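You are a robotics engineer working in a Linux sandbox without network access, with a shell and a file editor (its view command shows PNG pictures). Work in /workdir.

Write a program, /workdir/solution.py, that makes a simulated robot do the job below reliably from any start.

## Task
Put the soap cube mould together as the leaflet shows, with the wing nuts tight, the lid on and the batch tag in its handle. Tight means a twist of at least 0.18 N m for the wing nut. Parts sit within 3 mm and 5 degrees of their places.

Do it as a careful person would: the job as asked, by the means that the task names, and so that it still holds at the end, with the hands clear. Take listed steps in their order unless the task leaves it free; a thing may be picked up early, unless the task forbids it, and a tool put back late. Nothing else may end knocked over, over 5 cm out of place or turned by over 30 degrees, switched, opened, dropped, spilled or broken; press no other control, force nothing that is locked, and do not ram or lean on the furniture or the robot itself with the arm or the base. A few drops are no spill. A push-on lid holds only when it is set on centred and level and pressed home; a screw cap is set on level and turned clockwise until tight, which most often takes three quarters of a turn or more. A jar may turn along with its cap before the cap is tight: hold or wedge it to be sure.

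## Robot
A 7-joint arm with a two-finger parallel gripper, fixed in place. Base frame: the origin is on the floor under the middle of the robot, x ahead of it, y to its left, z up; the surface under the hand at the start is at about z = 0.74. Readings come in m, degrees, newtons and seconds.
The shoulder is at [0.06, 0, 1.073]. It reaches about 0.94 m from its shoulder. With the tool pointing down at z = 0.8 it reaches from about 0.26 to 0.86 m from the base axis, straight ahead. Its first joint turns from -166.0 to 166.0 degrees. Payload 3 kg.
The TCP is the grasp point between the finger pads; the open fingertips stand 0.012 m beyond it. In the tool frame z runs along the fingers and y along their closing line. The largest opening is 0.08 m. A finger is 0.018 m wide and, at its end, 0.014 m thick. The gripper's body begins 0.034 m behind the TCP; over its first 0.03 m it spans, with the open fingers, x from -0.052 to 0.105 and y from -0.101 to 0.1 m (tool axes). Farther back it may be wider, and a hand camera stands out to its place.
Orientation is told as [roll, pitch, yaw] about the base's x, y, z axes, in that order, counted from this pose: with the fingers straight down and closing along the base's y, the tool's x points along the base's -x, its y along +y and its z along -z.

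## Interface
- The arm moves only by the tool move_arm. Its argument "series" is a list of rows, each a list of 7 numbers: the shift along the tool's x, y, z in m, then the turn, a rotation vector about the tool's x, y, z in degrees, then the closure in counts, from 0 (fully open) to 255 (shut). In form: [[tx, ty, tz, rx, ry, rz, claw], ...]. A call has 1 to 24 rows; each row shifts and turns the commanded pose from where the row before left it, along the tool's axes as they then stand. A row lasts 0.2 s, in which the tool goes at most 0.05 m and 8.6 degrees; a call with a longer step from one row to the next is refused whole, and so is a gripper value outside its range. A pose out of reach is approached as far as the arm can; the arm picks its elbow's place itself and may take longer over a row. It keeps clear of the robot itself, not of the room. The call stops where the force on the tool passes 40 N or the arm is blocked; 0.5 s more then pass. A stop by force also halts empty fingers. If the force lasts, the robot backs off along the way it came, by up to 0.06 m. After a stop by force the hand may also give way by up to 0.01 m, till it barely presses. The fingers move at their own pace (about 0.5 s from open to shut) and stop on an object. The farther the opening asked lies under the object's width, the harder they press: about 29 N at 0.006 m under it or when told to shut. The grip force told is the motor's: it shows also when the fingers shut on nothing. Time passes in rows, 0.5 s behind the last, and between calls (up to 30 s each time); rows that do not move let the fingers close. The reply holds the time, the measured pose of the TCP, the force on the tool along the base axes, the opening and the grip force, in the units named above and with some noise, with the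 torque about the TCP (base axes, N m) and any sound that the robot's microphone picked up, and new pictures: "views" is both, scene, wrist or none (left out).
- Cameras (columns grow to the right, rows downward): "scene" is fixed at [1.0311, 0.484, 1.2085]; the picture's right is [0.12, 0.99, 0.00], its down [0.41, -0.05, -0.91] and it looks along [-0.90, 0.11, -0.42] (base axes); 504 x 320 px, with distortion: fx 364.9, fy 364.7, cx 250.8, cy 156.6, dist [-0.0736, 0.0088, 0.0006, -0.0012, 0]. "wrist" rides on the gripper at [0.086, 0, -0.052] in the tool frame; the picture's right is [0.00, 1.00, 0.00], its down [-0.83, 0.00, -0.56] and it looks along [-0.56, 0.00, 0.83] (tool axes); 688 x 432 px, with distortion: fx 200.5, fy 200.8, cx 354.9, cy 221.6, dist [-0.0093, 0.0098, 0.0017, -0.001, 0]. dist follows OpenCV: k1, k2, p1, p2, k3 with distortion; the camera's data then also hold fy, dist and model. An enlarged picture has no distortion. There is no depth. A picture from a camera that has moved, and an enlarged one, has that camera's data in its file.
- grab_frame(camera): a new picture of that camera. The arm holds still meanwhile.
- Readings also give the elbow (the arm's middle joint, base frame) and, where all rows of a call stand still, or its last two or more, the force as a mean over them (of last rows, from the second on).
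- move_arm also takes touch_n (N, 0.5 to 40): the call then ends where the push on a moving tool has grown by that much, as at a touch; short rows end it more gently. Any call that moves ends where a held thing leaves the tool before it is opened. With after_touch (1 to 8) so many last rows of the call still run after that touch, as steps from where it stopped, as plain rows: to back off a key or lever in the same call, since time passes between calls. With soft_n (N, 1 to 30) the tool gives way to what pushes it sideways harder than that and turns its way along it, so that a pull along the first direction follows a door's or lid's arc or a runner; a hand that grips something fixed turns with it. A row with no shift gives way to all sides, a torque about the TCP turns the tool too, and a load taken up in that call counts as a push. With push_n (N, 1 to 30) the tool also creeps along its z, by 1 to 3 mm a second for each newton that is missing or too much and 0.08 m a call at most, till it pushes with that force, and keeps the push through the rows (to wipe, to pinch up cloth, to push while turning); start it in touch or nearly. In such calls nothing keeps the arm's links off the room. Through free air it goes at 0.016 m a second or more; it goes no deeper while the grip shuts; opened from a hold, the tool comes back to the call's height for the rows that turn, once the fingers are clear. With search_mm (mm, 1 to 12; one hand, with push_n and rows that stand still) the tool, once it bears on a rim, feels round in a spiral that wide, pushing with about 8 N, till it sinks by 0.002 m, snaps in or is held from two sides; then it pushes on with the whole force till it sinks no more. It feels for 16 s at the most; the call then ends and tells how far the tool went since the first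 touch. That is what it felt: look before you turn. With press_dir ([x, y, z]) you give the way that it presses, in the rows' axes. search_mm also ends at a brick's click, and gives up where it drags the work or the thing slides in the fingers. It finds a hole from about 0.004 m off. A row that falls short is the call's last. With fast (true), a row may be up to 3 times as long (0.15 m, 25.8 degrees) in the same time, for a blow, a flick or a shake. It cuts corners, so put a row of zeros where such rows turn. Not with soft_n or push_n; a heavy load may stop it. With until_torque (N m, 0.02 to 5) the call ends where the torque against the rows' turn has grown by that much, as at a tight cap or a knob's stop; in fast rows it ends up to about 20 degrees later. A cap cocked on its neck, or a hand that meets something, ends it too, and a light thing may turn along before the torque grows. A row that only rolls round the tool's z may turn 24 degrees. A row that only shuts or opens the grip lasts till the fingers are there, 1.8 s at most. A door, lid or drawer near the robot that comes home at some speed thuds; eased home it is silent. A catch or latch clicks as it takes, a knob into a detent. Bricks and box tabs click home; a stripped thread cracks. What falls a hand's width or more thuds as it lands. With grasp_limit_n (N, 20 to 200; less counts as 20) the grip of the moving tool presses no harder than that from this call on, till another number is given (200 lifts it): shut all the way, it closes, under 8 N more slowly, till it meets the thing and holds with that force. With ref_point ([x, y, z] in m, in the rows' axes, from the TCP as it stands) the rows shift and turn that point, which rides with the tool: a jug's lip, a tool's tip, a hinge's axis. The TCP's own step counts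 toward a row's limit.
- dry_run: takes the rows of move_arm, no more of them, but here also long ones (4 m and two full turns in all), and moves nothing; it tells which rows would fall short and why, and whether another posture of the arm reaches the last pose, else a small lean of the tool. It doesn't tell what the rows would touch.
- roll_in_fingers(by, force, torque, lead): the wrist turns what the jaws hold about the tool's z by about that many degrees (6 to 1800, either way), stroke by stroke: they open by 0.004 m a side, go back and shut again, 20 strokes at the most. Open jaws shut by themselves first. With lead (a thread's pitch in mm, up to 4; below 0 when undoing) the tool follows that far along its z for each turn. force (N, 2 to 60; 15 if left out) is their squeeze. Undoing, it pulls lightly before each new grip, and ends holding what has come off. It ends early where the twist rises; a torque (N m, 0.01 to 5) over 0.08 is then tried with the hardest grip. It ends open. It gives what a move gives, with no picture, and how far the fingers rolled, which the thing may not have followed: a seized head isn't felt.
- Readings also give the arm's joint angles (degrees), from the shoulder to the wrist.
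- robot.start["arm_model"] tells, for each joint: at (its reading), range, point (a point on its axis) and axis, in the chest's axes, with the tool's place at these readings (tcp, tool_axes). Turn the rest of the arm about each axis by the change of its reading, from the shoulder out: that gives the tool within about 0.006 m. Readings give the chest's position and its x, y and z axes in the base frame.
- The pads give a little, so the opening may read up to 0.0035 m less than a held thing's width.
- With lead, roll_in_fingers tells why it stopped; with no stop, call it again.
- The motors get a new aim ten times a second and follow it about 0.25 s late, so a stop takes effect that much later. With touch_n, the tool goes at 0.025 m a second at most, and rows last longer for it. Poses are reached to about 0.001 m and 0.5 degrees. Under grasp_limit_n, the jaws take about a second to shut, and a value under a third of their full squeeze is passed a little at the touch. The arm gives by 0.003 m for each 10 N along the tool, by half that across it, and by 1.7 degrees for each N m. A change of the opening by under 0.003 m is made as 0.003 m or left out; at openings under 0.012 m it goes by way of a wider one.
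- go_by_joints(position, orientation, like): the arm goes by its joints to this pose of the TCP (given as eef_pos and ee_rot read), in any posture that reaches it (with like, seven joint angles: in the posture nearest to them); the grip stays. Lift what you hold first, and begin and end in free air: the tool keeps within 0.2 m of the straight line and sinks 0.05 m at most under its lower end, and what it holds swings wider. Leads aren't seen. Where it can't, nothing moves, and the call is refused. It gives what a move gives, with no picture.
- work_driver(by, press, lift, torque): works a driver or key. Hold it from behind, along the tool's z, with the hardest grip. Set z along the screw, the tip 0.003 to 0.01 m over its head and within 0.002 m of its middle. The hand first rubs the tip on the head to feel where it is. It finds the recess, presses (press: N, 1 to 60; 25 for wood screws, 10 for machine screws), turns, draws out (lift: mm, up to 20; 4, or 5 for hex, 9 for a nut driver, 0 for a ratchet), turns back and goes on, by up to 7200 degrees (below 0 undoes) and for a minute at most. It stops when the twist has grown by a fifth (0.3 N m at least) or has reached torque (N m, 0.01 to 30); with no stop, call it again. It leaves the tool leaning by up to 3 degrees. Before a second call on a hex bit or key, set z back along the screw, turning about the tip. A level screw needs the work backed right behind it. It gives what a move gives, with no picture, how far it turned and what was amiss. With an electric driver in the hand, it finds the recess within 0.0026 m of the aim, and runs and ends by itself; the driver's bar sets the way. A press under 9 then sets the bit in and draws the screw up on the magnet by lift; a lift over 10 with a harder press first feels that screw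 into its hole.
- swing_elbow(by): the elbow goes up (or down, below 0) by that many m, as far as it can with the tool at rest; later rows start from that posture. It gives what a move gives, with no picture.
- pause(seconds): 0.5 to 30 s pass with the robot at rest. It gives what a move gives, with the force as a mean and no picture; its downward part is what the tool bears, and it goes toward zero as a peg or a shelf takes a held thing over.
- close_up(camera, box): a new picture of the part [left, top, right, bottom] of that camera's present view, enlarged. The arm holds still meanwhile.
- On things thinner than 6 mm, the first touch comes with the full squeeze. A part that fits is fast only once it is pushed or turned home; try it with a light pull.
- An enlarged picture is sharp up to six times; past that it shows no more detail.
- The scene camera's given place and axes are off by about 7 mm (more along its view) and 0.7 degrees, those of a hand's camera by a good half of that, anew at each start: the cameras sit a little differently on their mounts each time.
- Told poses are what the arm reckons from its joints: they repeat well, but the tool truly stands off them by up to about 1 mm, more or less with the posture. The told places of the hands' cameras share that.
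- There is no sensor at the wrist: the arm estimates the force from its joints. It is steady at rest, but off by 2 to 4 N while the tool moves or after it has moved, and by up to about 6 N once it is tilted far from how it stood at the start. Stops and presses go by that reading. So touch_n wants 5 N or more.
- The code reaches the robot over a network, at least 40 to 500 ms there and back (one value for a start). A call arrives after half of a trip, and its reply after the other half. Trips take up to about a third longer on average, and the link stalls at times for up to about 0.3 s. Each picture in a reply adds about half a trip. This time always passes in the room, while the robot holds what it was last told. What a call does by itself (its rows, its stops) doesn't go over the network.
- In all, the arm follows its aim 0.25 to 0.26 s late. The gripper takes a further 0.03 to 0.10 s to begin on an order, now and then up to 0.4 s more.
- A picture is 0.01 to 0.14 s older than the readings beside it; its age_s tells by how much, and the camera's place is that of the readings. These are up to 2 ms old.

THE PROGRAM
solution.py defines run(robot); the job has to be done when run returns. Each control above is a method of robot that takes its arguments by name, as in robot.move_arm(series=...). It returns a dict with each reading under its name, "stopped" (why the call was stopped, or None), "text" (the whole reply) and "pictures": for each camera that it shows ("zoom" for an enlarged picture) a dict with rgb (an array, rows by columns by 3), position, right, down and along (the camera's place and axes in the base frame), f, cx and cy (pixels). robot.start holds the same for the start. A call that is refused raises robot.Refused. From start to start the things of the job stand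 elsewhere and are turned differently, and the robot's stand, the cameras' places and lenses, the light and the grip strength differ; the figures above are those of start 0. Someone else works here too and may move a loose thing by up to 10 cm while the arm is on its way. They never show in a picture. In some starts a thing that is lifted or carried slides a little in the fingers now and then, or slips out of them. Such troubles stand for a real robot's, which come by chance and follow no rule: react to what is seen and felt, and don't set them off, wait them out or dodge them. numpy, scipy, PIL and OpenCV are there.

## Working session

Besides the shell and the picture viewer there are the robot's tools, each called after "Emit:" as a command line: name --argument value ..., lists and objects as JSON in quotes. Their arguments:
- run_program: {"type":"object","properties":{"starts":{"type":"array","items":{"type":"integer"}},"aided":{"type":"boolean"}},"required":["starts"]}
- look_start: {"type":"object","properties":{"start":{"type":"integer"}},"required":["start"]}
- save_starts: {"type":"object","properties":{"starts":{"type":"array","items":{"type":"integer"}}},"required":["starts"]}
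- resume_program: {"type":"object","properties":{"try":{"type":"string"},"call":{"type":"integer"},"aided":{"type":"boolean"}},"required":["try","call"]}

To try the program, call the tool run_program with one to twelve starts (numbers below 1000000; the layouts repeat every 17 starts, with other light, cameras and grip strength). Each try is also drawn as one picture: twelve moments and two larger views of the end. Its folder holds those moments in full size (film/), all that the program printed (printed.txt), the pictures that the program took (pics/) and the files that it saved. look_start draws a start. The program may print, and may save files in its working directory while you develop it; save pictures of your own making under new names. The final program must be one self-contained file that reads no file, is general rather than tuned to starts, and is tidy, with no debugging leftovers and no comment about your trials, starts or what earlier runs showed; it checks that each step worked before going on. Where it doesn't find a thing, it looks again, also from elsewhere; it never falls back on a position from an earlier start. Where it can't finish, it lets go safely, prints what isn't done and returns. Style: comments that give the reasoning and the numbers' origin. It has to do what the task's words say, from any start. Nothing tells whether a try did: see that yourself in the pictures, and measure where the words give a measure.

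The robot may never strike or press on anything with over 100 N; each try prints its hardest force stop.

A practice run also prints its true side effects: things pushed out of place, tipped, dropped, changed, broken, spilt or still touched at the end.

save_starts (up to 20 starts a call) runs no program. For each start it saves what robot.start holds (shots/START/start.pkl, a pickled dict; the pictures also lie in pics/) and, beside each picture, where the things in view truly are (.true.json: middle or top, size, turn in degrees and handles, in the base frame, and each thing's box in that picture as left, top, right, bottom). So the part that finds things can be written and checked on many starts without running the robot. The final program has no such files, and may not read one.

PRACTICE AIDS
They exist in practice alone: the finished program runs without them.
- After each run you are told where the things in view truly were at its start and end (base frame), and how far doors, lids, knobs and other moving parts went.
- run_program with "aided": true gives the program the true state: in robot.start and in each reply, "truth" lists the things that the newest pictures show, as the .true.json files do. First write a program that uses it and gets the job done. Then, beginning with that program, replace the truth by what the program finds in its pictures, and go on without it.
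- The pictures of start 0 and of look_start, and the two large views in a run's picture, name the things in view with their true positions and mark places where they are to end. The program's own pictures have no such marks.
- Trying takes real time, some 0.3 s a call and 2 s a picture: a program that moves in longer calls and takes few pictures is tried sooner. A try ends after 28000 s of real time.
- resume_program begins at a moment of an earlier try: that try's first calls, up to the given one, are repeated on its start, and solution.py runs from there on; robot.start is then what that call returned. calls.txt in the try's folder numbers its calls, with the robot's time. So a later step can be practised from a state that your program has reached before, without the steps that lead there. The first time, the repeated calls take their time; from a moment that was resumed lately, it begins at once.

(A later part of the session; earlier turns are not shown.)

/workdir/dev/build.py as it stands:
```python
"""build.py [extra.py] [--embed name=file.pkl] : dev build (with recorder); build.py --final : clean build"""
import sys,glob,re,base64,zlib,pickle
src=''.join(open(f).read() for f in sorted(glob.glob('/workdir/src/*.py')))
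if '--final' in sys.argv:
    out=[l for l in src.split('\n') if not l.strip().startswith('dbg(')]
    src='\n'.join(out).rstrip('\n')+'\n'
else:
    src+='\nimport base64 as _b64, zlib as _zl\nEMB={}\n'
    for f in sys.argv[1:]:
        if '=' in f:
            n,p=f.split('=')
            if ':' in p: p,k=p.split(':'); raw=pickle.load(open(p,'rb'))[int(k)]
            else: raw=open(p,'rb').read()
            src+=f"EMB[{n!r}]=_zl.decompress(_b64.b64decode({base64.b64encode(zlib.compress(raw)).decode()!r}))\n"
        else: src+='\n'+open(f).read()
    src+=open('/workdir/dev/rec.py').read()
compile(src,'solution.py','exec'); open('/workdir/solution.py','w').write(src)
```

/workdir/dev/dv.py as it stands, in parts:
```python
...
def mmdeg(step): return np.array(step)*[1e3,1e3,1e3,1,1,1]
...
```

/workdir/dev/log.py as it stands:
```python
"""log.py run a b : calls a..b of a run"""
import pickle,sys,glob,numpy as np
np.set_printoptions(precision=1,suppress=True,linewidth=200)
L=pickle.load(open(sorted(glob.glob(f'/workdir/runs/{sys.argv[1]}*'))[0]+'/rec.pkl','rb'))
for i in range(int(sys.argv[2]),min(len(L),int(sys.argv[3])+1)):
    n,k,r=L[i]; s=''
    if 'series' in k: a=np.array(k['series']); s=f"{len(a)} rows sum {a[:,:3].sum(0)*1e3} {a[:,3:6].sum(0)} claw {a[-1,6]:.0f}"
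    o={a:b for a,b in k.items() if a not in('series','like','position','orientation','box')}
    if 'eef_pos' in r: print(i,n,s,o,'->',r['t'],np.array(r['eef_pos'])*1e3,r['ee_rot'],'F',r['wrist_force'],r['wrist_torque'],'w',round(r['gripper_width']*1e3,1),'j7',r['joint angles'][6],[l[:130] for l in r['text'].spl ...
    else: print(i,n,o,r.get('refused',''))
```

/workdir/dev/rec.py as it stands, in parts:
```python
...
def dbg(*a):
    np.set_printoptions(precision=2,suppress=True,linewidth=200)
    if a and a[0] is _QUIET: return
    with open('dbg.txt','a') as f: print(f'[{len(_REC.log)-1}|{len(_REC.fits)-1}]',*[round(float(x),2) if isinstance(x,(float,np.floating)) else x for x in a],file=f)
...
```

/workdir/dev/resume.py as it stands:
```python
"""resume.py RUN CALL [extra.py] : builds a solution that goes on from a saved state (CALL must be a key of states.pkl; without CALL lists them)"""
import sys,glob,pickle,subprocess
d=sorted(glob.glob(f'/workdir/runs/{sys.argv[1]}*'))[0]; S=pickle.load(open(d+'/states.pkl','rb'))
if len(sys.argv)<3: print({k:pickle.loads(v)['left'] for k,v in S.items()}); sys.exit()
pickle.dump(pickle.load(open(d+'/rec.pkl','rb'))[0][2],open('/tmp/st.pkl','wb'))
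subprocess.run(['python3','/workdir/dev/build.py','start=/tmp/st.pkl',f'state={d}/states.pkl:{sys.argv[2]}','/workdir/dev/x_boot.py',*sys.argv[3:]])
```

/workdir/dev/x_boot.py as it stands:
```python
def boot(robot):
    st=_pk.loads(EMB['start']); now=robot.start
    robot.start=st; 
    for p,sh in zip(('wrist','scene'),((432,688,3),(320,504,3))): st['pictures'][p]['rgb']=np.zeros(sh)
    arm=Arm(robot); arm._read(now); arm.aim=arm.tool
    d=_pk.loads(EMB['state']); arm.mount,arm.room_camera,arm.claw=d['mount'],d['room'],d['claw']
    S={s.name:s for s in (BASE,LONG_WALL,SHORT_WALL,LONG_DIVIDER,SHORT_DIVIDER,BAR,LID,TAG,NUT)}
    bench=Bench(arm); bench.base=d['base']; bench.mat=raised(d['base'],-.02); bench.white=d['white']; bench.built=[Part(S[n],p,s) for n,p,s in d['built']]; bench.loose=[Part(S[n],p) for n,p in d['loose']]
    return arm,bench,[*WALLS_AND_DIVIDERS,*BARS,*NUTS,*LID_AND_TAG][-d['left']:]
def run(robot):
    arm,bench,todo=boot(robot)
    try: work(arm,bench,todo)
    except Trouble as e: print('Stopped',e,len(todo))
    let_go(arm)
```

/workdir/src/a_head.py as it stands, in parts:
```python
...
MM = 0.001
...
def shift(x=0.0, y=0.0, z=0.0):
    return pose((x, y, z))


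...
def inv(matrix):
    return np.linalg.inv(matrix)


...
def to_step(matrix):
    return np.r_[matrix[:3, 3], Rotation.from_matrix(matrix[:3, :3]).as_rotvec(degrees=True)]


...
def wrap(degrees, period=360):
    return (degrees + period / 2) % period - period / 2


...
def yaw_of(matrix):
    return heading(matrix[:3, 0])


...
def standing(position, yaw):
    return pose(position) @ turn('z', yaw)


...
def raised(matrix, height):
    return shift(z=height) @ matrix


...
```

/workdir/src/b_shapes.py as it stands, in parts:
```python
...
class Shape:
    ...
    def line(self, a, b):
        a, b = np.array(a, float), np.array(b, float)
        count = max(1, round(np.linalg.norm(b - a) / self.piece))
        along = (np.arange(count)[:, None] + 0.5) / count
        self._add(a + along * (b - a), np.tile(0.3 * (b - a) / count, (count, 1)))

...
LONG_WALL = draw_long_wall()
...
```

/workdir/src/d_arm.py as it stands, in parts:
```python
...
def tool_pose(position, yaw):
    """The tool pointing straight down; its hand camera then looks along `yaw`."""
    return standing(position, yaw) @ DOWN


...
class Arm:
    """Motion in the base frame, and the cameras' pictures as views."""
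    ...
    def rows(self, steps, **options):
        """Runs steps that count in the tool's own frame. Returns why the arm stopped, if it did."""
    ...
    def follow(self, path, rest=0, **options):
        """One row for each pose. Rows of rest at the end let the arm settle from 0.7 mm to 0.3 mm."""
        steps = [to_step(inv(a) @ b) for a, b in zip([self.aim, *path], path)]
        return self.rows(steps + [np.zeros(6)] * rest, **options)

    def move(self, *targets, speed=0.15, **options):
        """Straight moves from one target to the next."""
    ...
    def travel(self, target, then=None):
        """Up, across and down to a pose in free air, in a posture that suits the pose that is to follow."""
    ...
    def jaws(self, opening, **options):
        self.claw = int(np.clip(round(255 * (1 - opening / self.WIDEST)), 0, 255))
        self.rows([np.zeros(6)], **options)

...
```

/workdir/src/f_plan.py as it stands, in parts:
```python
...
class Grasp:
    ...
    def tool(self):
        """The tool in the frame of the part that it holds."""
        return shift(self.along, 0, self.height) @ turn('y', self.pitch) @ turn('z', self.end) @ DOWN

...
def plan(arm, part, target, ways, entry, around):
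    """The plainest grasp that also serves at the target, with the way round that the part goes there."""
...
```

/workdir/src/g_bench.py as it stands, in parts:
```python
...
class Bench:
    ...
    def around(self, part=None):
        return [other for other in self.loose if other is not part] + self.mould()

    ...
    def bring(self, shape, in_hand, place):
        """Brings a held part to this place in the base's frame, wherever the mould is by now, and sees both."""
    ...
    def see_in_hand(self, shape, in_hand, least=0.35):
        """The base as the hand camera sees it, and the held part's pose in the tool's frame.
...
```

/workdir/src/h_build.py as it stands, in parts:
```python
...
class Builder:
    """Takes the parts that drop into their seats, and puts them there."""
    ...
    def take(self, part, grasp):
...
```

```bash
cd /workdir && cat > dev/t30.py <<'E'
import glob,re,numpy as np,cv2
im=np.full((2*330,4*330,3),255,np.uint8)
def px(w,j,x,y): return int(j*330+165+x*100),int(w*330+165-y*100)
for w in (0,1):
    for j in range(4):
        for g in (-1.5,-1,-.5,0,.5,1,1.5):
            c=(0,0,0) if g==0 else (210,210,210)
            cv2.line(im,px(w,j,g,-1.5),px(w,j,g,1.5),c); cv2.line(im,px(w,j,-1.5,g),px(w,j,1.5,g),c)
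        cv2.putText(im,f"wall {w} end {'+-'[j%2]}x {'s36' if j>1 else ''}",px(w,j,-1.45,1.35),0,.5,(0,0,0))
for d in sorted(glob.glob('/workdir/runs/02[4-9]_*')+glob.glob('/workdir/runs/030_*')):
    try: L=open(d+'/dbg.txt').read().split('\n')
    except: continue
    k=-1;cur=None
    for l in L:
        if '=====' in l:
            cur='long wall' in l
        if 'check' in l and cur: k+=1
        m=re.search(r'down  \(.*?\) \[(.*?)\]',l)
        if m and cur:
            s=np.array(m.group(1).split(),float); w=k+1; sg=1 if w==0 else -1
            if w>1: continue
            for e in (1,-1):
                x=s[0]; y=s[1]+e*124.7*np.radians(s[5]); z=s[2]-e*124.7*np.radians(s[4])
                c=(0,0,255) if z>55.3 else (0,160,0) if z>40 else (255,0,0)
                cv2.circle(im,px(w,(0 if e*sg>0 else 1)+(2 if 'start36' in d else 0),sg*x,sg*y),3,c,-1)
cv2.imwrite('/workdir/m1.png',im)
E
python3 dev/t30.py
```

```text
(no output)
```

View /workdir/m1.png

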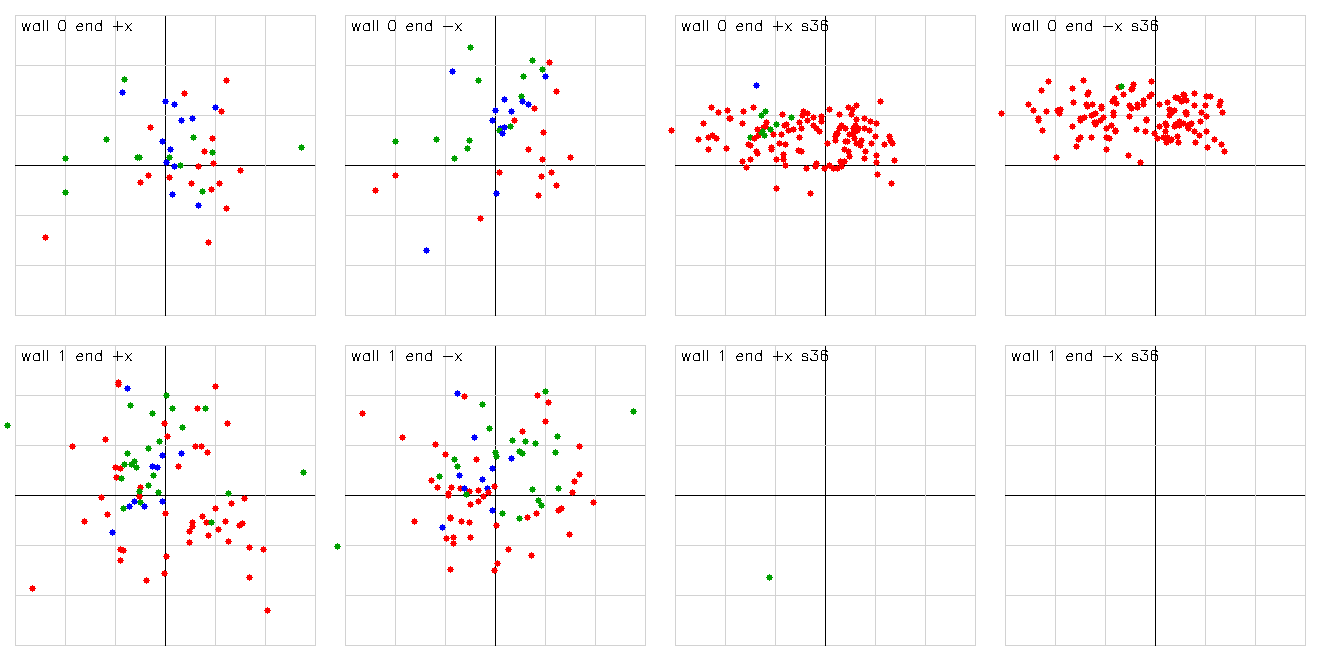

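```bash
cd /workdir && cat > dev/x_wall.py <<'E'
def run(robot):
    arm,bench,todo=boot(robot); B=Builder(arm,bench); seat=todo[0]
    target = bench.base @ bench.target(seat)
    part=min((p for p in bench.loose if p.shape is LONG_WALL),key=lambda p:abs(wrap(yaw_of(p.place)-yaw_of(target))))
    grasp, way = plan(arm, part, target, seat.ways, seat.entry, bench.around(part))
    B.take(part,grasp); bench.loose.remove(part); S={'h':inv(grasp.tool)}
    def tool_over(h,n=(0,0,0)): return S['b'] @ bench.target(seat) @ standing((n[0]*MM,n[1]*MM,h),n[2]) @ way @ inv(S['h'])
    S['b'],S['h']=bench.bring(seat.shape,S['h'],raised(bench.target(seat),seat.entry+.02)@way)
    def see(tag):
        old=S['b']; S['b'],S['h']=bench.see_in_hand(seat.shape,S['h'])
        dbg('EXP',tag,mmdeg(to_step(inv(S['b'] @ bench.target(seat) @ way) @ arm.tool @ S['h'])),'base',mmdeg(to_step(inv(old)@S['b']))[[0,1,5]],arm.force)
    arm.move(tool_over(.071),speed=.06,rest=1); see('over')
    arm.move(tool_over(.060),speed=.012,touch_n=10,rest=1); see('in')
    for n in ((0,3,0),(0,-3,0),(0,3,0),(0,.8,0),(3,.8,0),(-3,.8,0),(3,.8,0),(0,.8,0)):
        arm.move(tool_over(.060,n),speed=.005,rest=1); see(str(n))
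    # rest on the ledge off centre and sweep
    arm.move(tool_over(.060,(0,-1,0)),speed=.005,rest=1)
    arm.move(tool_over(.0545,(0,-1,0)),speed=.005,rest=1); see('ledge')
    b=S['b'].copy()
    for y in (0,1,2,3):
        arm.move(b @ bench.target(seat) @ standing((0,y*MM,.0545),0) @ way @ inv(S['h']),speed=.003,rest=1); see(f'sweep {y}')
    arm.move(tool_over(.045,(0,.8,0)),speed=.012,touch_n=10,rest=1); see('deeper')
    if (inv(S['b'])@arm.tool@S['h'])[2,3]<.05:
        for n in ((0,3,0),(0,-3,0),(0,.8,0),(3,.8,0),(-3,.8,0)):
            arm.move(tool_over(.05,n),speed=.005,rest=1); see('low'+str(n))
E
python3 dev/resume.py 030_start36 38 dev/x_wall.py && sed -n 1,12p runs/030_start36/calls.txt | cut -c1-100; grep -n "^5[0-3]" runs/030_start36/calls.txt | head -5| cut -c1-140; python3 dev/log.py 030_start36 37 39
```

```text
1 13.6 s go_by_joints
2 14.6 s move_arm
3 14.6 s close_up
4 18.4 s go_by_joints
5 19.4 s move_arm
6 19.4 s close_up
7 21.0 s go_by_joints
8 22.0 s move_arm
9 22.1 s close_up
10 25.1 s go_by_joints
11 26.1 s move_arm
12 26.2 s close_up
50:50 82.1 s move_arm
51:51 83.6 s move_arm
52:52 84.6 s move_arm
53:53 86.4 s move_arm
500:500 545.3 s move_arm
37 move_arm 2 rows sum [0. 0. 0.] [-0.  0. -0.] claw 0 {} -> 50.7 [ 466.5  591.5 1032.9] [0.0, 20.0, 88.5] F [0.8, -0.1, 0.9] [0.05, -0.01, 0.05] w 80.1 j7 -32.6 ['mean force: [0.7, -0.07, 0.87]']
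38 close_up {'camera': 'wrist'} 
39 go_by_joints  {} -> 68.0 [183.3 635.6 950.1] [0.1, 0.0, -1.2] F [1.3, -0.7, 0.7] [0.31, 0.14, 0.07] w 80.1 j7 80.3 
```

Emit:
resume_program --try "030_start36" --call 38

```text
start 36: the program ran to its end; ended at 101 s after 63 calls; force stops 0; side effects: wj mould side0 is still touched; picture: runs/031_start36/film.png
truly, at the start (base frame, m): cube mould base middle [0.185, 0.721, 0.793], turned -1.0 degrees; long mould wall middle [-0.098, 0.623, 0.774], turned -1.0 degrees; short mould wall middle [0.538, 0.647, 0.774], turned -91.0 degrees; long divider middle [0.482, 0.793, 0.771], turned -1.0 degrees; clamp bar middle [0.182, 0.586, 0.762], turned 89.0 degrees; long mould wall middle [-0.143, 0.581, 0.774], turned 1.0 degrees; short mould wall middle [0.583, 0.646, 0.774], turned 89.0 degrees; long divider middle [0.481, 0.751, 0.771], turned -1.0 degrees; clamp bar middle [0.18, 0.524, 0.762], turned 89.0 degrees; short divider middle [0.368, 0.651, 0.771], turned 89.0 degrees; short divider middle [0.409, 0.65, 0.771], turned 89.0 degrees; short divider middle [0.45, 0.649, 0.771], turned 89.0 degrees; short divider middle [0.491, 0.648, 0.771], turned 89.0 degrees; mould lid middle [-0.099, 0.748, 0.767], turned -1.0 degrees; batch tag middle [0.55, 0.531, 0.774], turned -1.0 degrees; wing nut middle [0.471, 0.488, 0.758], turned -170.0 degrees
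truly, at the end (base frame, m): cube mould base middle [0.185, 0.721, 0.793], turned -2.0 degrees; long mould wall middle [0.187, 0.792, 0.85], turned -2.0 degrees; short mould wall middle [0.538, 0.647, 0.774], turned -91.0 degrees; long divider middle [0.482, 0.793, 0.771], turned -1.0 degrees; clamp bar middle [0.182, 0.586, 0.762], turned 89.0 degrees; long mould wall middle [-0.143, 0.581, 0.774], turned 1.0 degrees; short mould wall middle [0.583, 0.646, 0.774], turned 89.0 degrees; long divider middle [0.481, 0.751, 0.771], turned -1.0 degrees; clamp bar middle [0.18, 0.524, 0.762], turned 89.0 degrees; short divider middle [0.368, 0.651, 0.771], turned 89.0 degrees; short divider middle [0.409, 0.65, 0.771], turned 89.0 degrees; short divider middle [0.45, 0.649, 0.771], turned 89.0 degrees; short divider middle [0.491, 0.648, 0.771], turned 89.0 degrees; mould lid middle [-0.099, 0.748, 0.767], turned -1.0 degrees; batch tag middle [0.55, 0.531, 0.774], turned -1.0 degrees; wing nut middle [0.471, 0.488, 0.758], turned -170.0 degrees
real s 70 cpu 4
```

```bash
cd /workdir && grep "EXP\|stopped\|Trace\|Error" runs/031_start36/dbg.txt | cut -c1-170
```

```text
[17|5] EXP over [-0.34  0.59 70.87  0.38  0.05 -0.17] base [ 0.06 -0.19  0.01] [ 1.3  1.  -1.2]
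[20|7] EXP in [ 0.37  0.17 59.45  0.14 -0.31 -0.12] base [0.08 0.07 0.03] [ 1.3  1.  -0.9]
[23|9] EXP (0, 3, 0) [ 0.15  2.36 59.34 -0.4  -0.15 -0.08] base [-0.02 -0.2  -0.02] [ 0.8 -3.6  0.7]
[26|11] EXP (0, -3, 0) [-0.39 -0.02 60.4   0.45 -0.09 -0.11] base [0.21 0.16 0.03] [-0.7  5.3 -2.6]
[29|13] EXP (0, 3, 0) [ 0.39  1.78 60.59 -0.17 -0.06 -0.09] base [-0.37 -0.23 -0.04] [-0.7 -3.  -2.4]
[32|15] EXP (0, 0.8, 0) [-0.82  1.4  60.88  0.03  0.06 -0.01] base [ 0.16 -0.05  0.01] [ 0.2  0.8 -1.6]
[35|17] EXP (3, 0.8, 0) [ 0.33  1.36 61.45 -0.08  0.39 -0.21] base [ 0.1   0.08 -0.01] [-3.3 -1.3 -3.4]
[38|19] EXP (-3, 0.8, 0) [-1.01  0.92 61.17  0.   -0.12 -0.09] base [-0.2   0.16 -0.01] [ 3.4  1.  -0.8]
[41|21] EXP (3, 0.8, 0) [ 0.53  1.48 61.29 -0.11  0.2  -0.06] base [ 0.25  0.08 -0.01] [-4.7 -1.4 -0.9]
[44|23] EXP (0, 0.8, 0) [ 0.36  0.67 60.74 -0.06  0.11  0.04] base [-0.01  0.04 -0.01] [-0.8  0.9 -1.8]
[48|25] EXP ledge [-0.06  0.19 56.33  0.17 -0.04 -0.08] base [-0.35 -0.35  0.02] [-1.3  2.9  2.3]
[51|27] EXP sweep 0 [-0.24  0.31 56.42  0.1  -0.04 -0.08] base [ 0.17 -0.08 -0.  ] [-0.5  1.3  1.5]
[54|29] EXP sweep 1 [-0.77  0.92 55.33 -0.02  0.03  0.02] base [0.01 0.19 0.  ] [ 1.  -0.4 -0.6]
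[57|31] EXP sweep 2 [-0.5   2.16 56.33 -0.13  0.01 -0.09] base [ 0.27 -0.31 -0.  ] [ 1.7 -2.   0.9]
[60|33] EXP sweep 3 [-0.74  2.17 56.33 -0.29  0.02 -0.07] base [ 0.03 -0.04 -0.01] [ 2.7 -2.9  0.6]
[61|33]    stopped: stopped in row 5: the force on the tool changed by as much as was aske [ 1.6 -1.3  0.4] [0.07 0.16 0.13] 20.0
[63|35] EXP deeper [-0.47  1.86 56.58 -0.05 -0.06 -0.08] base [-0.41  0.32  0.  ] [ 1.6 -1.3  0.4]
```

```bash
cd /workdir && cat > dev/x_wall.py <<'E'
def run(robot):
    arm,bench,todo=boot(robot); B=Builder(arm,bench); seat=todo[0]
    target = bench.base @ bench.target(seat)
    part=min((p for p in bench.loose if p.shape is LONG_WALL),key=lambda p:abs(wrap(yaw_of(p.place)-yaw_of(target))))
    grasp, way = plan(arm, part, target, seat.ways, seat.entry, bench.around(part))
    B.take(part,grasp); bench.loose.remove(part); S={'h':inv(grasp.tool)}
    def tool_over(h,n=(0,0,0)): return S['b'] @ bench.target(seat) @ standing((n[0]*MM,n[1]*MM,h),n[2]) @ way @ inv(S['h'])
    S['b'],S['h']=bench.bring(seat.shape,S['h'],raised(bench.target(seat),seat.entry+.02)@way)
    def see(tag):
        old=S['b']; S['b'],S['h']=bench.see_in_hand(seat.shape,S['h'])
        dbg('EXP',tag,mmdeg(to_step(inv(S['b'] @ bench.target(seat) @ way) @ arm.tool @ S['h'])),'base',mmdeg(to_step(inv(old)@S['b']))[[0,1,5]],arm.force)
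    arm.move(tool_over(.071),speed=.06,rest=1)
    arm.move(tool_over(.060),speed=.012,touch_n=10,rest=1)
    for mode in (0,1,2):
      for o in ((0,0,0),(0,-.5,0),(.7,0,0),(-1,.3,0),(0,2.2,0),(0,0,.3),(.6,1,-.3)):
        arm.move(tool_over(.060,o),speed=.01,rest=1)
        if mode==0:
            t=np.linspace(0,1,49)[1:]; P=[(.0555-.005*u,(o[0]+.7*np.sin(2*np.pi*u),o[1]+2.2*np.sin(6*np.pi*u),o[2])) for u in t]
        elif mode==1:
            t=np.linspace(0,1,49)[1:]; P=[(.054-.004*u,(o[0]+1.2*np.sin(4*np.pi*u),o[1]+2.5*np.sin(6*np.pi*u),o[2])) for u in t]
        else:
            t=np.linspace(0,1,73)[1:]; P=[(.055-.006*u,(o[0]+1.5*np.sin(4*np.pi*u),o[1]+3*np.sin(10*np.pi*u),o[2])) for u in t]
        arm.follow([tool_over(*p) for p in P],rest=1); see(f'{mode} {o}')
E
python3 dev/resume.py 030_start36 38 dev/x_wall.py && echo ok
```

```text
ok
```

Emit:
resume_program --try "030_start36" --call 38

```text
start 36: the program ran to its end; ended at 400 s after 149 calls; force stops 0; side effects: wj mould side0 is still touched; picture: runs/032_start36/film.png
truly, at the start (base frame, m): cube mould base middle [0.185, 0.721, 0.793], turned -1.0 degrees; long mould wall middle [-0.098, 0.623, 0.774], turned -1.0 degrees; short mould wall middle [0.538, 0.647, 0.774], turned -91.0 degrees; long divider middle [0.482, 0.793, 0.771], turned -1.0 degrees; clamp bar middle [0.182, 0.586, 0.762], turned 89.0 degrees; long mould wall middle [-0.143, 0.581, 0.774], turned 1.0 degrees; short mould wall middle [0.583, 0.646, 0.774], turned 89.0 degrees; long divider middle [0.481, 0.751, 0.771], turned -1.0 degrees; clamp bar middle [0.18, 0.524, 0.762], turned 89.0 degrees; short divider middle [0.368, 0.651, 0.771], turned 89.0 degrees; short divider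 middle [0.409, 0.65, 0.771], turned 89.0 degrees; short divider middle [0.45, 0.649, 0.771], turned 89.0 degrees; short divider middle [0.491, 0.648, 0.771], turned 89.0 degrees; mould lid middle [-0.099, 0.748, 0.767], turned -1.0 degrees; batch tag middle [0.55, 0.531, 0.774], turned -1.0 degrees; wing nut middle [0.471, 0.488, 0.758], turned -170.0 degrees
truly, at the end (base frame, m): cube mould base middle [0.181, 0.694, 0.793], turned -1.0 degrees; long mould wall middle [0.182, 0.763, 0.832], turned -1.0 degrees; short mould wall middle [0.538, 0.647, 0.774], turned -91.0 degrees; long divider middle [0.482, 0.793, 0.771], turned -1.0 degrees; clamp bar middle [0.181, 0.585, 0.762], turned 89.0 degrees; long mould wall middle [-0.143, 0.58, 0.774], turned 1.0 degrees; short mould wall middle [0.583, 0.646, 0.774], turned 89.0 degrees; long divider middle [0.481, 0.751, 0.771], turned -1.0 degrees; clamp bar middle [0.18, 0.524, 0.762], turned 89.0 degrees; short divider middle [0.368, 0.651, 0.771], turned 89.0 degrees; short divider middle [0.409, 0.65, 0.771], turned 89.0 degrees; short divider middle [0.45, 0.649, 0.771], turned 89.0 degrees; short divider middle [0.491, 0.648, 0.771], turned 89.0 degrees; mould lid middle [-0.099, 0.748, 0.767], turned -1.0 degrees; batch tag middle [0.55, 0.531, 0.774], turned -1.0 degrees; wing nut middle [0.471, 0.488, 0.758], turned -170.0 degrees
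real s 537 cpu 6
```

```bash
cd /workdir && grep "EXP\|stopped\|Trace\|Error" runs/032_start36/dbg.txt | cut -c1-170
```

```text
[22|5] EXP 0 (0, 0, 0) [-0.47  0.88 51.    0.21 -0.23 -0.11] base [ 0.19 -0.65 -0.  ] [ 1.1  0.4 -2.8]
[28|7] EXP 0 (0, -0.5, 0) [-0.4   0.28 51.28  0.27  0.15 -0.  ] base [-0.11 -0.61  0.03] [-0.3  3.2 -1.5]
[34|9] EXP 0 (0.7, 0, 0) [ 0.33  0.43 56.77  0.1  -0.04 -0.06] base [ 0.09 -0.7  -0.03] [-2.2 -0.9  5. ]
[40|11] EXP 0 (-1, 0.3, 0) [-1.13  0.5  50.87 -0.   -0.31 -0.02] base [-0.14 -0.9   0.08] [ 0.   1.6 -2. ]
[46|13] EXP 0 (0, 2.2, 0) [-0.04  1.47 51.37 -0.11  0.04 -0.04] base [-0.07 -0.2   0.02] [-0.1  1.1 -2.7]
[52|15] EXP 0 (0, 0, 0.3) [-0.1   0.58 51.57  0.22  0.97  0.03] base [-0.6  -1.    0.32] [-0.4  0.2 -2.3]
[58|17] EXP 0 (0.6, 1, -0.3) [-0.18  0.96 52.04  0.01  0.12 -0.13] base [ 0.3  -0.18 -0.1 ] [ 1.9  0.5 -1. ]
[64|19] EXP 1 (0, 0, 0) [ 0.12  1.02 50.28  0.05 -0.14 -0.15] base [-0.04 -1.37 -0.01] [-0.2  0.7 -0.5]
[70|21] EXP 1 (0, -0.5, 0) [-0.11  0.96 49.96  0.07 -0.11 -0.12] base [-0.02 -1.81 -0.03] [ 0.6  0.2 -1.2]
[76|23] EXP 1 (0.7, 0, 0) [ 0.32  0.16 56.47  0.25 -0.04  0.02] base [-0.06 -0.03 -0.09] [-2.3 -2.3  9. ]
[82|25] EXP 1 (-1, 0.3, 0) [-0.94  0.66 48.69 -0.12 -0.16 -0.02] base [-0.07 -1.1   0.09] [ 1.1  1.3 -1.2]
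[88|27] EXP 1 (0, 2.2, 0) [ 0.27  1.18 47.39 -0.11  0.01 -0.12] base [ 0.05 -0.01  0.01] [ 0.3 -0.7 -1.9]
[94|29] EXP 1 (0, 0, 0.3) [ 0.1   0.91 46.72 -0.01  0.06 -0.03] base [-0.26 -2.46  0.28] [-0.7 -0.4  0.4]
[100|31] EXP 1 (0.6, 1, -0.3) [-0.53  0.33 45.91 -0.19  0.33 -0.08] base [ 0.16 -1.15 -0.18] [-0.3  0.  -3. ]
[107|33] EXP 2 (0, 0, 0) [-0.2   1.03 43.09 -0.27 -0.   -0.11] base [-0.1  -3.6   0.07] [ 0.6 -0.3 -1.4]
[114|35] EXP 2 (0, -0.5, 0) [-0.61  0.73 41.84 -0.23 -0.09 -0.08] base [-0.4  -3.78 -0.03] [ 0.7 -0.9 -0.7]
[121|37] EXP 2 (0.7, 0, 0) [ 0.33  1.09 41.32 -0.07 -0.11 -0.02] base [-0.2  -3.31 -0.04] [ 0.1  0.4 -1.1]
[128|39] EXP 2 (-1, 0.3, 0) [-0.66  1.47 39.48 -0.26 -0.9  -0.04] base [-1.1  -3.69  0.12] [ 3.  -1.7  0. ]
[135|41] EXP 2 (0, 2.2, 0) [-0.58  0.34 38.67  0.17 -0.8  -0.05] base [ 0.06 -0.46  0.01] [ 1.3 -0.2 -1.6]
[142|43] EXP 2 (0, 0, 0.3) [-0.2   0.51 37.81  1.15 -0.66 -0.09] base [-0.58 -0.07  0.01] [ 1.9  5.2 -1.3]
[149|45] EXP 2 (0.6, 1, -0.3) [-0.59  0.55 37.97  0.32 -0.4  -0.04] base [ 0.08 -0.43 -0.13] [1.9 5.  0.4]
```

```bash
cd /workdir && python3 dev/log.py 032_start36 13 149 | grep move_arm | awk '{print}' | sed -e 's/move_arm//' -e 's/claw 255//' | cut -c1-190 | sed -n '1,12p;40,62p'; grep "mould" runs/032_start36/dbg.txt | awk 'NR%2==0' | cut -c1-140 | sed -n '8,20p'
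```

```text
15  3 rows sum [ 0.1  0.2 17.1] [-0.6 -0.2 -0.1]  {} -> 69.4 [186.3 790.  885.6] [0.7, -0.2, 178.5] F [0.9, 0.9, -2.5] [0.04, 0.08, 0.06] w 20.0 j7 -96.7 
16  6 rows sum [ 0.  -0.1 11. ] [-0.  0. -0.]  {'touch_n': 10} -> 71.2 [186.7 790.  875. ] [0.6, -0.2, 178.5] F [-0.1, 1.5, -1.8] [0.04, -0.05, -0.07] w 20.0 j7 -96.7 
17  2 rows sum [ 0.  0. -0.] [ 0. -0. -0.]  {} -> 72.2 [186.7 790.  875. ] [0.6, -0.2, 178.5] F [0.0, 1.5, -1.9] [0.03, -0.04, -0.06] w 20.0 j7 -96.7 ['mean force: [-0.05, 1.55, -1.85]']
18  24 rows sum [ 0.  -0.1  7. ] [-0.  0. -0.]  {} -> 77.6 [186.8 790.1 868.4] [0.6, -0.2, 178.5] F [0.7, 0.3, -2.1] [0.14, -0.05, -0.03] w 20.0 j7 -96.7 
19  24 rows sum [ 0.  -0.   2.5] [-0.  0. -0.]  {} -> 82.9 [186.6 790.2 865.7] [0.6, -0.2, 178.4] F [1.1, 1.0, -2.7] [0.18, 0.0, 0.01] w 20.0 j7 -97.7 
20  1 rows sum [0. 0. 0.] [0. 0. 0.]  {} -> 83.7 [186.4 790.2 865.7] [0.6, -0.1, 178.4] F [1.1, 0.4, -2.8] [0.14, -0.06, 0.01] w 20.0 j7 -97.7 ['mean force: [1.14, 0.5, -2.62]']
23  6 rows sum [ 0.2  1.3 -9.4] [-0.2 -0.2  0.1]  {} -> 85.9 [187.  789.2 874.3] [0.4, -0.1, 178.4] F [0.0, 4.1, -4.4] [0.11, -0.1, -0.12] w 20.0 j7 -97.7 
24  24 rows sum [ 0.  -0.1  7. ] [ 0. -0.  0.]  {} -> 91.3 [186.9 789.5 868.2] [0.5, -0.3, 178.4] F [0.2, 2.5, -1.0] [0.25, -0.01, 0.03] w 20.0 j7 -97.7 
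25  24 rows sum [ 0.  -0.   2.5] [ 0. -0.  0.]  {} -> 96.7 [186.3 788.9 866.5] [0.6, -0.4, 178.5] F [-0.2, 2.8, -1.7] [0.01, 0.03, 0.1] w 20.0 j7 -97.7 
26  1 rows sum [0. 0. 0.] [0. 0. 0.]  {} -> 97.4 [186.6 788.9 866.3] [0.6, -0.4, 178.5] F [-0.3, 3.2, -1.5] [0.03, 0.05, 0.18] w 20.0 j7 -97.7 ['mean force: [-0.29, 3.16, -1.47]']
29  6 rows sum [ 0.5  0.3 -9.8] [-0.1  0.1  0. ]  {} -> 99.6 [187.7 788.6 875.9] [0.8, -0.4, 178.4] F [0.4, -1.3, -3.2] [0.1, 0.07, 0.05] w 20.0 j7 -97.7 
30  24 rows sum [ 0.  -0.1  7. ] [ 0. -0.  0.]  {} -> 105.0 [187.4 788.8 871.5] [0.6, -0.3, 178.4] F [-0.3, 0.7, 4.2] [0.08, -0.02, 0.18] w 20.0 j7 -97.7 
72  24 rows sum [-0.  -0.1  8. ] [-0.  0. -0.]  {} -> 201.4 [186.6 783.5 871.2] [0.5, 0.4, 178.6] F [1.1, 0.3, 8.2] [0.13, 0.03, 0.04] w 20.0 j7 -96.7 
73  24 rows sum [-0. -0.  2.] [-0.  0. -0.]  {} -> 206.8 [186.3 782.7 870.8] [0.7, 0.5, 178.7] F [-2.2, -2.3, 9.2] [0.15, -0.22, 0.11] w 20.0 j7 -97.6 
74  1 rows sum [0. 0. 0.] [0. 0. 0.]  {} -> 207.6 [186.3 782.7 870.8] [0.6, 0.5, 178.7] F [-2.3, -2.3, 9.0] [0.11, -0.21, 0.1] w 20.0 j7 -97.6 ['mean force: [-2.28, -2.27, 9.04]']
77  7 rows sum [ -1.5  -0.1 -10. ] [0.1 0.2 0. ]  {} -> 209.9 [185.1 782.8 872. ] [0.8, 0.5, 178.7] F [-0.6, 2.9, -2.9] [0.21, -0.34, 0.07] w 20.0 j7 -97.5 
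78  24 rows sum [-0.1 -0.1  8. ] [-0.  0.  0.]  {} -> 215.3 [184.8 782.6 865.3] [0.8, 0.4, 178.7] F [1.6, 0.7, -1.7] [0.04, 0.02, 0.11] w 20.0 j7 -97.4 
79  24 rows sum [-0. -0.  2.] [-0.  0.  0.]  {} -> 220.7 [184.7 782.4 862.9] [0.9, 0.4, 178.7] F [1.5, 1.5, -1.6] [0.05, 0.05, -0.02] w 20.0 j7 -97.4 
80  1 rows sum [0. 0. 0.] [0. 0. 0.]  {} -> 221.5 [184.7 782.4 862.9] [0.9, 0.4, 178.7] F [1.1, 1.3, -1.2] [0.06, 0.07, -0.05] w 20.0 j7 -97.4 ['mean force: [1.28, 1.32, -1.25]']
83  6 rows sum [ 0.8 -0.6 -9.9] [ 0.1 -0.2 -0. ]  {} -> 223.7 [185.9 782.4 872.2] [0.9, 0.4, 178.6] F [-0.1, -0.5, -2.2] [0.13, -0.08, -0.12] w 20.0 j7 -97.4 
84  24 rows sum [-0.  -0.1  8. ] [-0. -0. -0.]  {} -> 229.1 [185.7 782.8 864.5] [0.9, 0.4, 178.6] F [-0.1, -0.7, -1.7] [0.02, -0.17, 0.08] w 20.0 j7 -97.3 
85  24 rows sum [-0. -0.  2.] [-0. -0. -0.]  {} -> 234.5 [186.2 782.8 861.6] [1.0, 0.4, 178.6] F [0.2, -0.6, -1.9] [0.06, -0.07, 0.14] w 20.0 j7 -97.3 
86  1 rows sum [0. 0. 0.] [0. 0. 0.]  {} -> 235.3 [186.1 782.9 861.7] [0.9, 0.4, 178.6] F [0.3, -0.7, -1.9] [0.08, -0.05, 0.14] w 20.0 j7 -97.3 ['mean force: [0.31, -0.68, -1.9]']
89  7 rows sum [  0.1   2.3 -10.1] [-0.   0.2 -0.3]  {} -> 237.7 [185.6 780.9 871.5] [0.7, 0.4, 178.6] F [0.5, 2.5, -2.6] [0.31, 0.05, -0.06] w 20.0 j7 -97.3 
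90  24 rows sum [-0.1 -0.1  8. ] [-0. -0.  0.]  {} -> 243.1 [185.3 781.4 863.4] [0.6, 0.3, 178.8] F [0.1, 2.8, -0.8] [0.25, 0.11, -0.02] w 20.0 j7 -97.4 
91  24 rows sum [-0. -0.  2.] [-0. -0.  0.]  {} -> 248.5 [185.3 780.1 860.6] [1.0, 0.4, 179.1] F [-0.7, -0.2, 0.4] [0.16, 0.1, 0.17] w 20.0 j7 -97.6 
92  1 rows sum [0. 0. 0.] [0. 0. 0.]  {} -> 249.3 [185.3 780.1 860.9] [0.9, 0.4, 179.1] F [-0.7, -0.4, 0.4] [0.17, 0.09, 0.16] w 20.0 j7 -97.6 ['mean force: [-0.73, -0.31, 0.44]']
95  6 rows sum [ 0.1  1.6 -9.8] [-0.1  0.   0.2]  {} -> 251.6 [185.7 779.3 871.5] [0.9, 0.6, 178.8] F [0.8, 2.4, -2.3] [0.27, 0.07, 0.13] w 20.0 j7 -97.3 
96  24 rows sum [-0.1 -0.1  8. ] [-0. -0.  0.]  {} -> 257.0 [185.5 779.  863.4] [0.9, 0.6, 178.8] F [1.3, -0.9, -0.5] [0.09, 0.02, 0.12] w 20.0 j7 -97.2 
97  24 rows sum [-0. -0.  2.] [-0. -0.  0.]  {} -> 262.4 [185.5 778.5 860.3] [1.0, 0.6, 178.8] F [0.1, 0.1, -1.6] [-0.03, -0.09, 0.17] w 20.0 j7 -97.1 
98  1 rows sum [0. 0. 0.] [0. 0. 0.]  {} -> 263.1 [185.2 778.5 860.5] [1.0, 0.6, 178.8] F [-0.3, 0.0, -3.0] [-0.03, -0.16, 0.19] w 20.0 j7 -97.1 ['mean force: [-0.22, 0.07, -2.95]']
101  7 rows sum [ -0.1   2.3 -10.4] [ 0.1  0.5 -0. ]  {} -> 265.6 [185.6 777.3 870.2] [0.8, 0.8, 178.8] F [-0.5, 3.4, -1.8] [0.06, -0.13, -0.17] w 20.0 j7 -96.9 
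102  24 rows sum [-1.4  2.5  7. ] [-0.  0.  0.]  {} -> 271.0 [185.1 775.6 863.5] [0.3, 1.2, 178.7] F [2.4, 4.3, -3.1] [0.27, -0.05, -0.03] w 20.0 j7 -96.6 
103  24 rows sum [ 2.6 -5.2  2. ] [-0.  0.  0.]  {} -> 276.4 [186.  777.3 861.1] [1.4, 1.0, 178.8] F [-2.3, -7.7, 0.9] [0.02, -0.03, -0.09] w 20.0 j7 -96.8 
104  24 rows sum [-1.3  2.6  2. ] [-0.  0.  0.]  {} -> 281.7 [184.7 775.7 858.1] [0.9, 1.1, 178.8] F [0.6, -0.3, -1.4] [0.1, -0.1, -0.16] w 20.0 j7 -97.4 
[58|17]   mould [ 0.3  -0.18  0.17 -0.02  0.03 -0.1 ] 0.93 | part [ 0.   -0.04 -0.1   0.12 -0.16 -0.15] 0.89 287
[64|19]   mould [-0.04 -1.36  0.   -0.01  0.02 -0.01] 0.95 | part [ 0.04 -0.04  0.02  0.05  0.27  0.04] 0.91 287
[70|21]   mould [-0.02 -1.8  -0.14 -0.03  0.01 -0.02] 0.92 | part [-0.05  0.05 -0.22  0.01 -0.02 -0.01] 0.91 287
[76|23]   mould [-0.06 -0.03  0.31 -0.02  0.01 -0.09] 0.92 | part [-0.08 -0.01 -0.47 -0.11 -0.18  0.05] 0.9 285
[82|25]   mould [-0.07 -1.09  0.15 -0.02  0.02  0.09] 0.91 | part [ 0.07 -0.01  0.02 -0.06  0.22 -0.05] 0.91 285
[88|27]   mould [ 0.05 -0.02  0.08 -0.02  0.02  0.01] 0.91 | part [-0.01  0.01  0.18  0.01 -0.18 -0.  ] 0.9 285
[94|29]   mould [-0.26 -2.45  0.09 -0.03  0.01  0.28] 0.9 | part [-0.   -0.01 -0.13  0.1  -0.04  0.13] 0.91 285
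[100|31]   mould [ 0.16 -1.17  0.26 -0.02  0.   -0.19] 0.9 | part [ 0.02 -0.01  0.23 -0.08 -0.47 -0.08] 0.91 285
[107|33]   mould [-0.1  -3.62  0.35 -0.03  0.03  0.06] 0.9 | part [ 0.05  0.01  0.66 -0.19 -0.2  -0.04] 0.91 286
[114|35]   mould [-0.4  -3.8   0.36  0.03  0.01 -0.03] 0.89 | part [-0.07 -0.01  0.79 -0.1   0.11 -0.  ] 0.9 285
[121|37]   mould [-0.2  -3.32  0.25 -0.05  0.02 -0.04] 0.9 | part [ 0.11 -0.03  0.65  0.08  0.01 -0.02] 0.9 290
[128|39]   mould [-1.11 -3.69  0.27 -0.04  0.03  0.12] 0.9 | part [ 0.05  0.01  0.84 -0.09  0.8   0.01] 0.89 290
[135|41]   mould [ 0.06 -0.46  0.18 -0.03  0.01  0.02] 0.9 | part [ 0.03 -0.05  0.52  0.12  0.53  0.01] 0.89 290
```

```bash
cd /workdir && cat > dev/x_drift.py <<'E'
def run(robot):
    arm=Arm(robot); P=tool_pose((.75,.35,.80),20); arm.travel(P); arm.jaws(0)
    def say(tag): dbg('EXP',tag,mmdeg(to_step(inv(arm.aim)@arm.tool)),arm.force)
    say('start')
    for s in (.1,.3,.45,.6,.9,1.2):
        arm.rows([np.array([0,s*MM,0,0,0,0])]*12+[np.zeros(6)]); say(f'12x{s}')
        arm.move(P,rest=1); say('back')
    arm.travel(P); say('travel')
    for s in (.1,.2,.35,.6):
        arm.rows([np.array([0,0,0,0,0,s])]*12+[np.zeros(6)]); say(f'12x{s}deg')
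        arm.move(P,rest=1); say('back')
    arm.travel(P); say('travel')
    arm.rows([np.array([.1*MM,2*MM,.1*MM,0.05,0,0.05])]*12+[np.zeros(6)]); say('mixed')
    arm.travel(P); say('travel')
    for k in range(3):
        t=np.linspace(0,1,49)[1:]
        arm.follow([P@shift(1.2*MM*np.sin(4*np.pi*u),2.5*MM*np.sin(6*np.pi*u),.004*u) for u in t],rest=1); say('zig')
        arm.move(P,rest=1); say('back')
    arm.travel(P); say('travel')
    arm.move(raised(P,-.06),speed=.02,touch_n=6); T=arm.tool; say('touch'); dbg('EXP',T[:3,3])
    arm.move(raised(T,.005),rest=1); say('up')
    for k in range(4):
        arm.move(raised(T,-.003),speed=.012,rest=k%2); say('press')
        arm.move(raised(T,.005),speed=.06,rest=1); say('up')
    arm.travel(P)
E
python3 dev/build.py dev/x_drift.py && echo ok
```

```text
ok
```

Emit:
run_program --starts '[0]'

```text
start 0: the program ran to its end; ended at 124 s after 61 calls; force stops 0; side effects: none; picture: runs/033_start0/film.png
truly, at the start (base frame, m): cube mould base middle [0.165, 0.67, 0.793], turned 0.0 degrees; long mould wall middle [-0.115, 0.565, 0.774], turned 0.0 degrees; short mould wall middle [0.52, 0.605, 0.774], turned -90.0 degrees; long divider middle [0.46, 0.75, 0.771], turned 0.0 degrees; clamp bar middle [0.165, 0.535, 0.762], turned 90.0 degrees; long mould wall middle [-0.115, 0.51, 0.774], turned 180.0 degrees; short mould wall middle [0.565, 0.605, 0.774], turned 90.0 degrees; long divider middle [0.46, 0.708, 0.771], turned 0.0 degrees; clamp bar middle [0.165, 0.473, 0.762], turned 90.0 degrees; short divider middle [0.35, 0.605, 0.771], turned 90.0 degrees; short divider middle [0.391, 0.605, 0.771], turned 90.0 degrees; short divider middle [0.432, 0.605, 0.771], turned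 90.0 degrees; short divider middle [0.473, 0.605, 0.771], turned 90.0 degrees; mould lid middle [-0.167, 0.719, 0.767], turned 18.0 degrees; batch tag middle [0.535, 0.49, 0.774], turned 0.0 degrees; wing nut middle [0.452, 0.469, 0.758], turned 166.0 degrees
truly, at the end (base frame, m): cube mould base middle [0.165, 0.67, 0.793], turned 0.0 degrees; long mould wall middle [-0.115, 0.565, 0.774], turned 0.0 degrees; short mould wall middle [0.52, 0.605, 0.774], turned -90.0 degrees; long divider middle [0.46, 0.75, 0.771], turned 0.0 degrees; clamp bar middle [0.165, 0.535, 0.762], turned 90.0 degrees; long mould wall middle [-0.115, 0.51, 0.774], turned 180.0 degrees; short mould wall middle [0.565, 0.605, 0.774], turned 90.0 degrees; long divider middle [0.46, 0.708, 0.771], turned 0.0 degrees; clamp bar middle [0.165, 0.473, 0.762], turned 90.0 degrees; short divider middle [0.35, 0.605, 0.771], turned 90.0 degrees; short divider middle [0.391, 0.605, 0.771], turned 90.0 degrees; short divider middle [0.432, 0.605, 0.771], turned 90.0 degrees; short divider middle [0.473, 0.605, 0.771], turned 90.0 degrees; mould lid middle [-0.167, 0.719, 0.767], turned 18.0 degrees; batch tag middle [0.535, 0.49, 0.774], turned 0.0 degrees; wing nut middle [0.452, 0.469, 0.758], turned 166.0 degrees
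real s 64 cpu 1
```

```bash
cd /workdir && grep "EXP\|stopped\|Trace\|Error" runs/033_start0/dbg.txt | cut -c1-130
```

```text
[3|-1] EXP start [-0.03 -0.22 -0.1  -0.    0.1   0.1 ] [-0.7  1.1  1.9]
[4|-1] EXP 12x0.1 [ 0.6   0.08 -0.2  -0.    0.1   0.1 ] [-1.4 -0.3 -0.8]
[5|-1] EXP back [-0.12 -0.26 -0.1  -0.    0.1   0.1 ] [-0.6  0.4 -0.9]
[6|-1] EXP 12x0.3 [-0.3  -0.73  0.2  -0.    0.1   0.1 ] [1.3 1.  1. ]
[7|-1] EXP back [ 0.16 -0.15 -0.1  -0.    0.1   0.1 ] [ 0.7 -0.9  0.4]
[8|-1] EXP 12x0.45 [-0.27  0.03  0.1  -0.    0.1   0.1 ] [-0.9 -0.4  0.5]
[9|-1] EXP back [ 0.11  0.57  0.2  -0.    0.1   0.1 ] [-0.4 -0.2 -1.2]
[10|-1] EXP 12x0.6 [ 0.26  0.56  0.1  -0.    0.1   0.1 ] [ 0.3 -0.6 -0.6]
[11|-1] EXP back [-0.27  0.75 -0.3  -0.    0.1   0.1 ] [-1.3 -1.1  0.8]
[12|-1] EXP 12x0.9 [ 0.07  0.4   0.4  -0.    0.1   0.1 ] [-2.8  0.5 -0.4]
[13|-1] EXP back [ 0.2   0.61  0.3  -0.    0.1   0.1 ] [ 0.7  0.3 -0.8]
[14|-1] EXP 12x1.2 [-0.35  0.9   0.4  -0.    0.1   0.1 ] [-1.1  0.4 -2.7]
[15|-1] EXP back [ 0.05  0.44  0.3  -0.    0.1   0.1 ] [-1.3 -0.9  0.7]
[18|-1] EXP travel [ 0.06  0.13 -0.6  -0.    0.1   0.1 ] [ 0.1  1.  -0.7]
[19|-1] EXP 12x0.1deg [-0.29  0.22 -0.3   0.    0.1  -0.1 ] [ 0.2  0.  -1.1]
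[20|-1] EXP back [-0.2   0.25 -0.3  -0.    0.1   0.1 ] [-0.3  0.6 -0.8]
[21|-1] EXP 12x0.2deg [-0.28  0.23 -0.3   0.    0.1  -0.3 ] [ 1.  -0.5 -0.6]
[22|-1] EXP back [-0.29  0.21 -0.3  -0.    0.1   0.1 ] [ 0.1 -1.6 -2.8]
[23|-1] EXP 12x0.35deg [ 0.54 -0.06 -0.3   0.    0.1  -0.1 ] [ 0.2 -0.7  0. ]
[24|-1] EXP back [-0.19 -0.07  0.   -0.    0.1   0.1 ] [ 0.7 -1.7  0.2]
[25|-1] EXP 12x0.6deg [ 0.15  0.24  0.2   0.    0.1  -0.  ] [ 0.   1.4 -3.1]
[26|-1] EXP back [ 0.15  0.48  0.3   0.1   0.1  -0.  ] [ 0.1  1.6 -0.6]
[29|-1] EXP travel [ 0.32  0.01  0.2   0.1   0.1  -0.  ] [-0.8  1.4 -0.3]
[30|-1] EXP mixed [ 0.12  0.49 -0.02  0.1   0.   -0.2 ] [ 0.2 -1.7  0. ]
[33|-1] EXP travel [-0.15 -0.16 -0.1  -0.2   0.1  -0.1 ] [ 1.  -1.4 -0.9]
[36|-1] EXP zig [ 0.02 -0.63  0.6  -0.2   0.1  -0.1 ] [-0.5  0.2 -0.8]
[37|-1] EXP back [-0.24 -0.51  0.6  -0.2   0.1  -0.1 ] [ 0.2 -0.5 -2.1]
[40|-1] EXP zig [-0.32 -0.01  1.9  -0.2   0.1  -0.1 ] [ 1.8 -0.1 -0.6]
[41|-1] EXP back [-0.6  -0.11  1.4  -0.2   0.1  -0.1 ] [-0.7 -1.8 -0.7]
[44|-1] EXP zig [-0.31 -0.32  2.4  -0.2   0.1  -0.1 ] [ 1.2 -1.6 -0.7]
[45|-1] EXP back [ 0.04 -0.41  2.4  -0.2   0.1  -0.1 ] [-1.8 -0.8 -3.1]
[48|-1] EXP travel [-0.2   0.25 -0.4  -0.2   0.1  -0.1 ] [ 1.4 -0.5 -1.6]
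[49|-1] EXP touch [ 0.19  0.07  0.4  -0.2   0.1  -0.1 ] [-1.  -0.1 -1.9]
[49|-1] EXP [0.75 0.35 0.74]
[50|-1] EXP up [-0.19 -0.07  0.1   0.    0.   -0.1 ] [-2.5  0.9 -1.9]
[51|-1] EXP press [ 0.09  0.03 -0.1  -0.    0.   -0.  ] [ 0.1  0.1 -0.3]
[52|-1] EXP up [ 0.03 -0.09  0.2   0.    0.   -0.1 ] [-0.3  0.   0.3]
[53|-1] EXP press [ 0.16 -0.15 -0.1   0.    0.   -0.1 ] [ 0.2 -0.8  0.4]
[54|-1] EXP up [ 0.26 -0.12  0.3   0.    0.   -0.1 ] [-0.3 -1.3 -1.6]
[55|-1] EXP press [ 0.67 -0.08  0.1  -0.    0.   -0.  ] [-0.8 -0.4 -0.6]
[56|-1] EXP up [ 0.26 -0.12 -0.3   0.    0.   -0.1 ] [-0.1 -0.7 -0.5]
[57|-1] EXP press [ 0.26 -0.12 -0.3   0.    0.   -0.  ] [-0.9 -0.2 -0.1]
[58|-1] EXP up [ 0.09  0.03  0.3   0.    0.   -0.  ] [-0.1 -0.8 -1.5]
```

```bash
cd /workdir && cat > dev/x_drift.py <<'E'
def run(robot):
    arm=Arm(robot); P=tool_pose((.70,.50,.80),20); arm.travel(P); arm.jaws(0)
    def say(tag): dbg('EXP',tag,mmdeg(to_step(inv(arm.aim)@arm.tool)),arm.force)
    say('start')
    for k in range(3):
        arm.move(*[P@shift(x*MM,y*MM,z*MM) for x,y,z in ((0,2.5,1),(1,-2.5,2),(1,2.5,3),(-1,-2.5,4),(-1,2.5,5),(0,0,5))],speed=.007,rest=1); say('zig')
        arm.move(P,rest=1); say('back')
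    arm.travel(P); say('travel')
    arm.move(raised(P,-.06),speed=.02,touch_n=6); T=arm.tool; say('touch'); dbg('EXP',T[:3,3])
    arm.move(raised(T,.005),rest=1); say('up')
    for k in range(6):
        arm.move(raised(T,-.002-.001*(k//2)),speed=.012,rest=k%2); say('press')
        arm.move(raised(T,.005),speed=.06,rest=1); say('up')
    for k in range(3):
        arm.move(raised(T,-.002),speed=.012,touch_n=15); say('press t')
        arm.move(raised(T,.005),speed=.06,rest=1); say('up')
    arm.travel(P)
E
python3 dev/build.py dev/x_drift.py && echo ok
```

```text
ok
```

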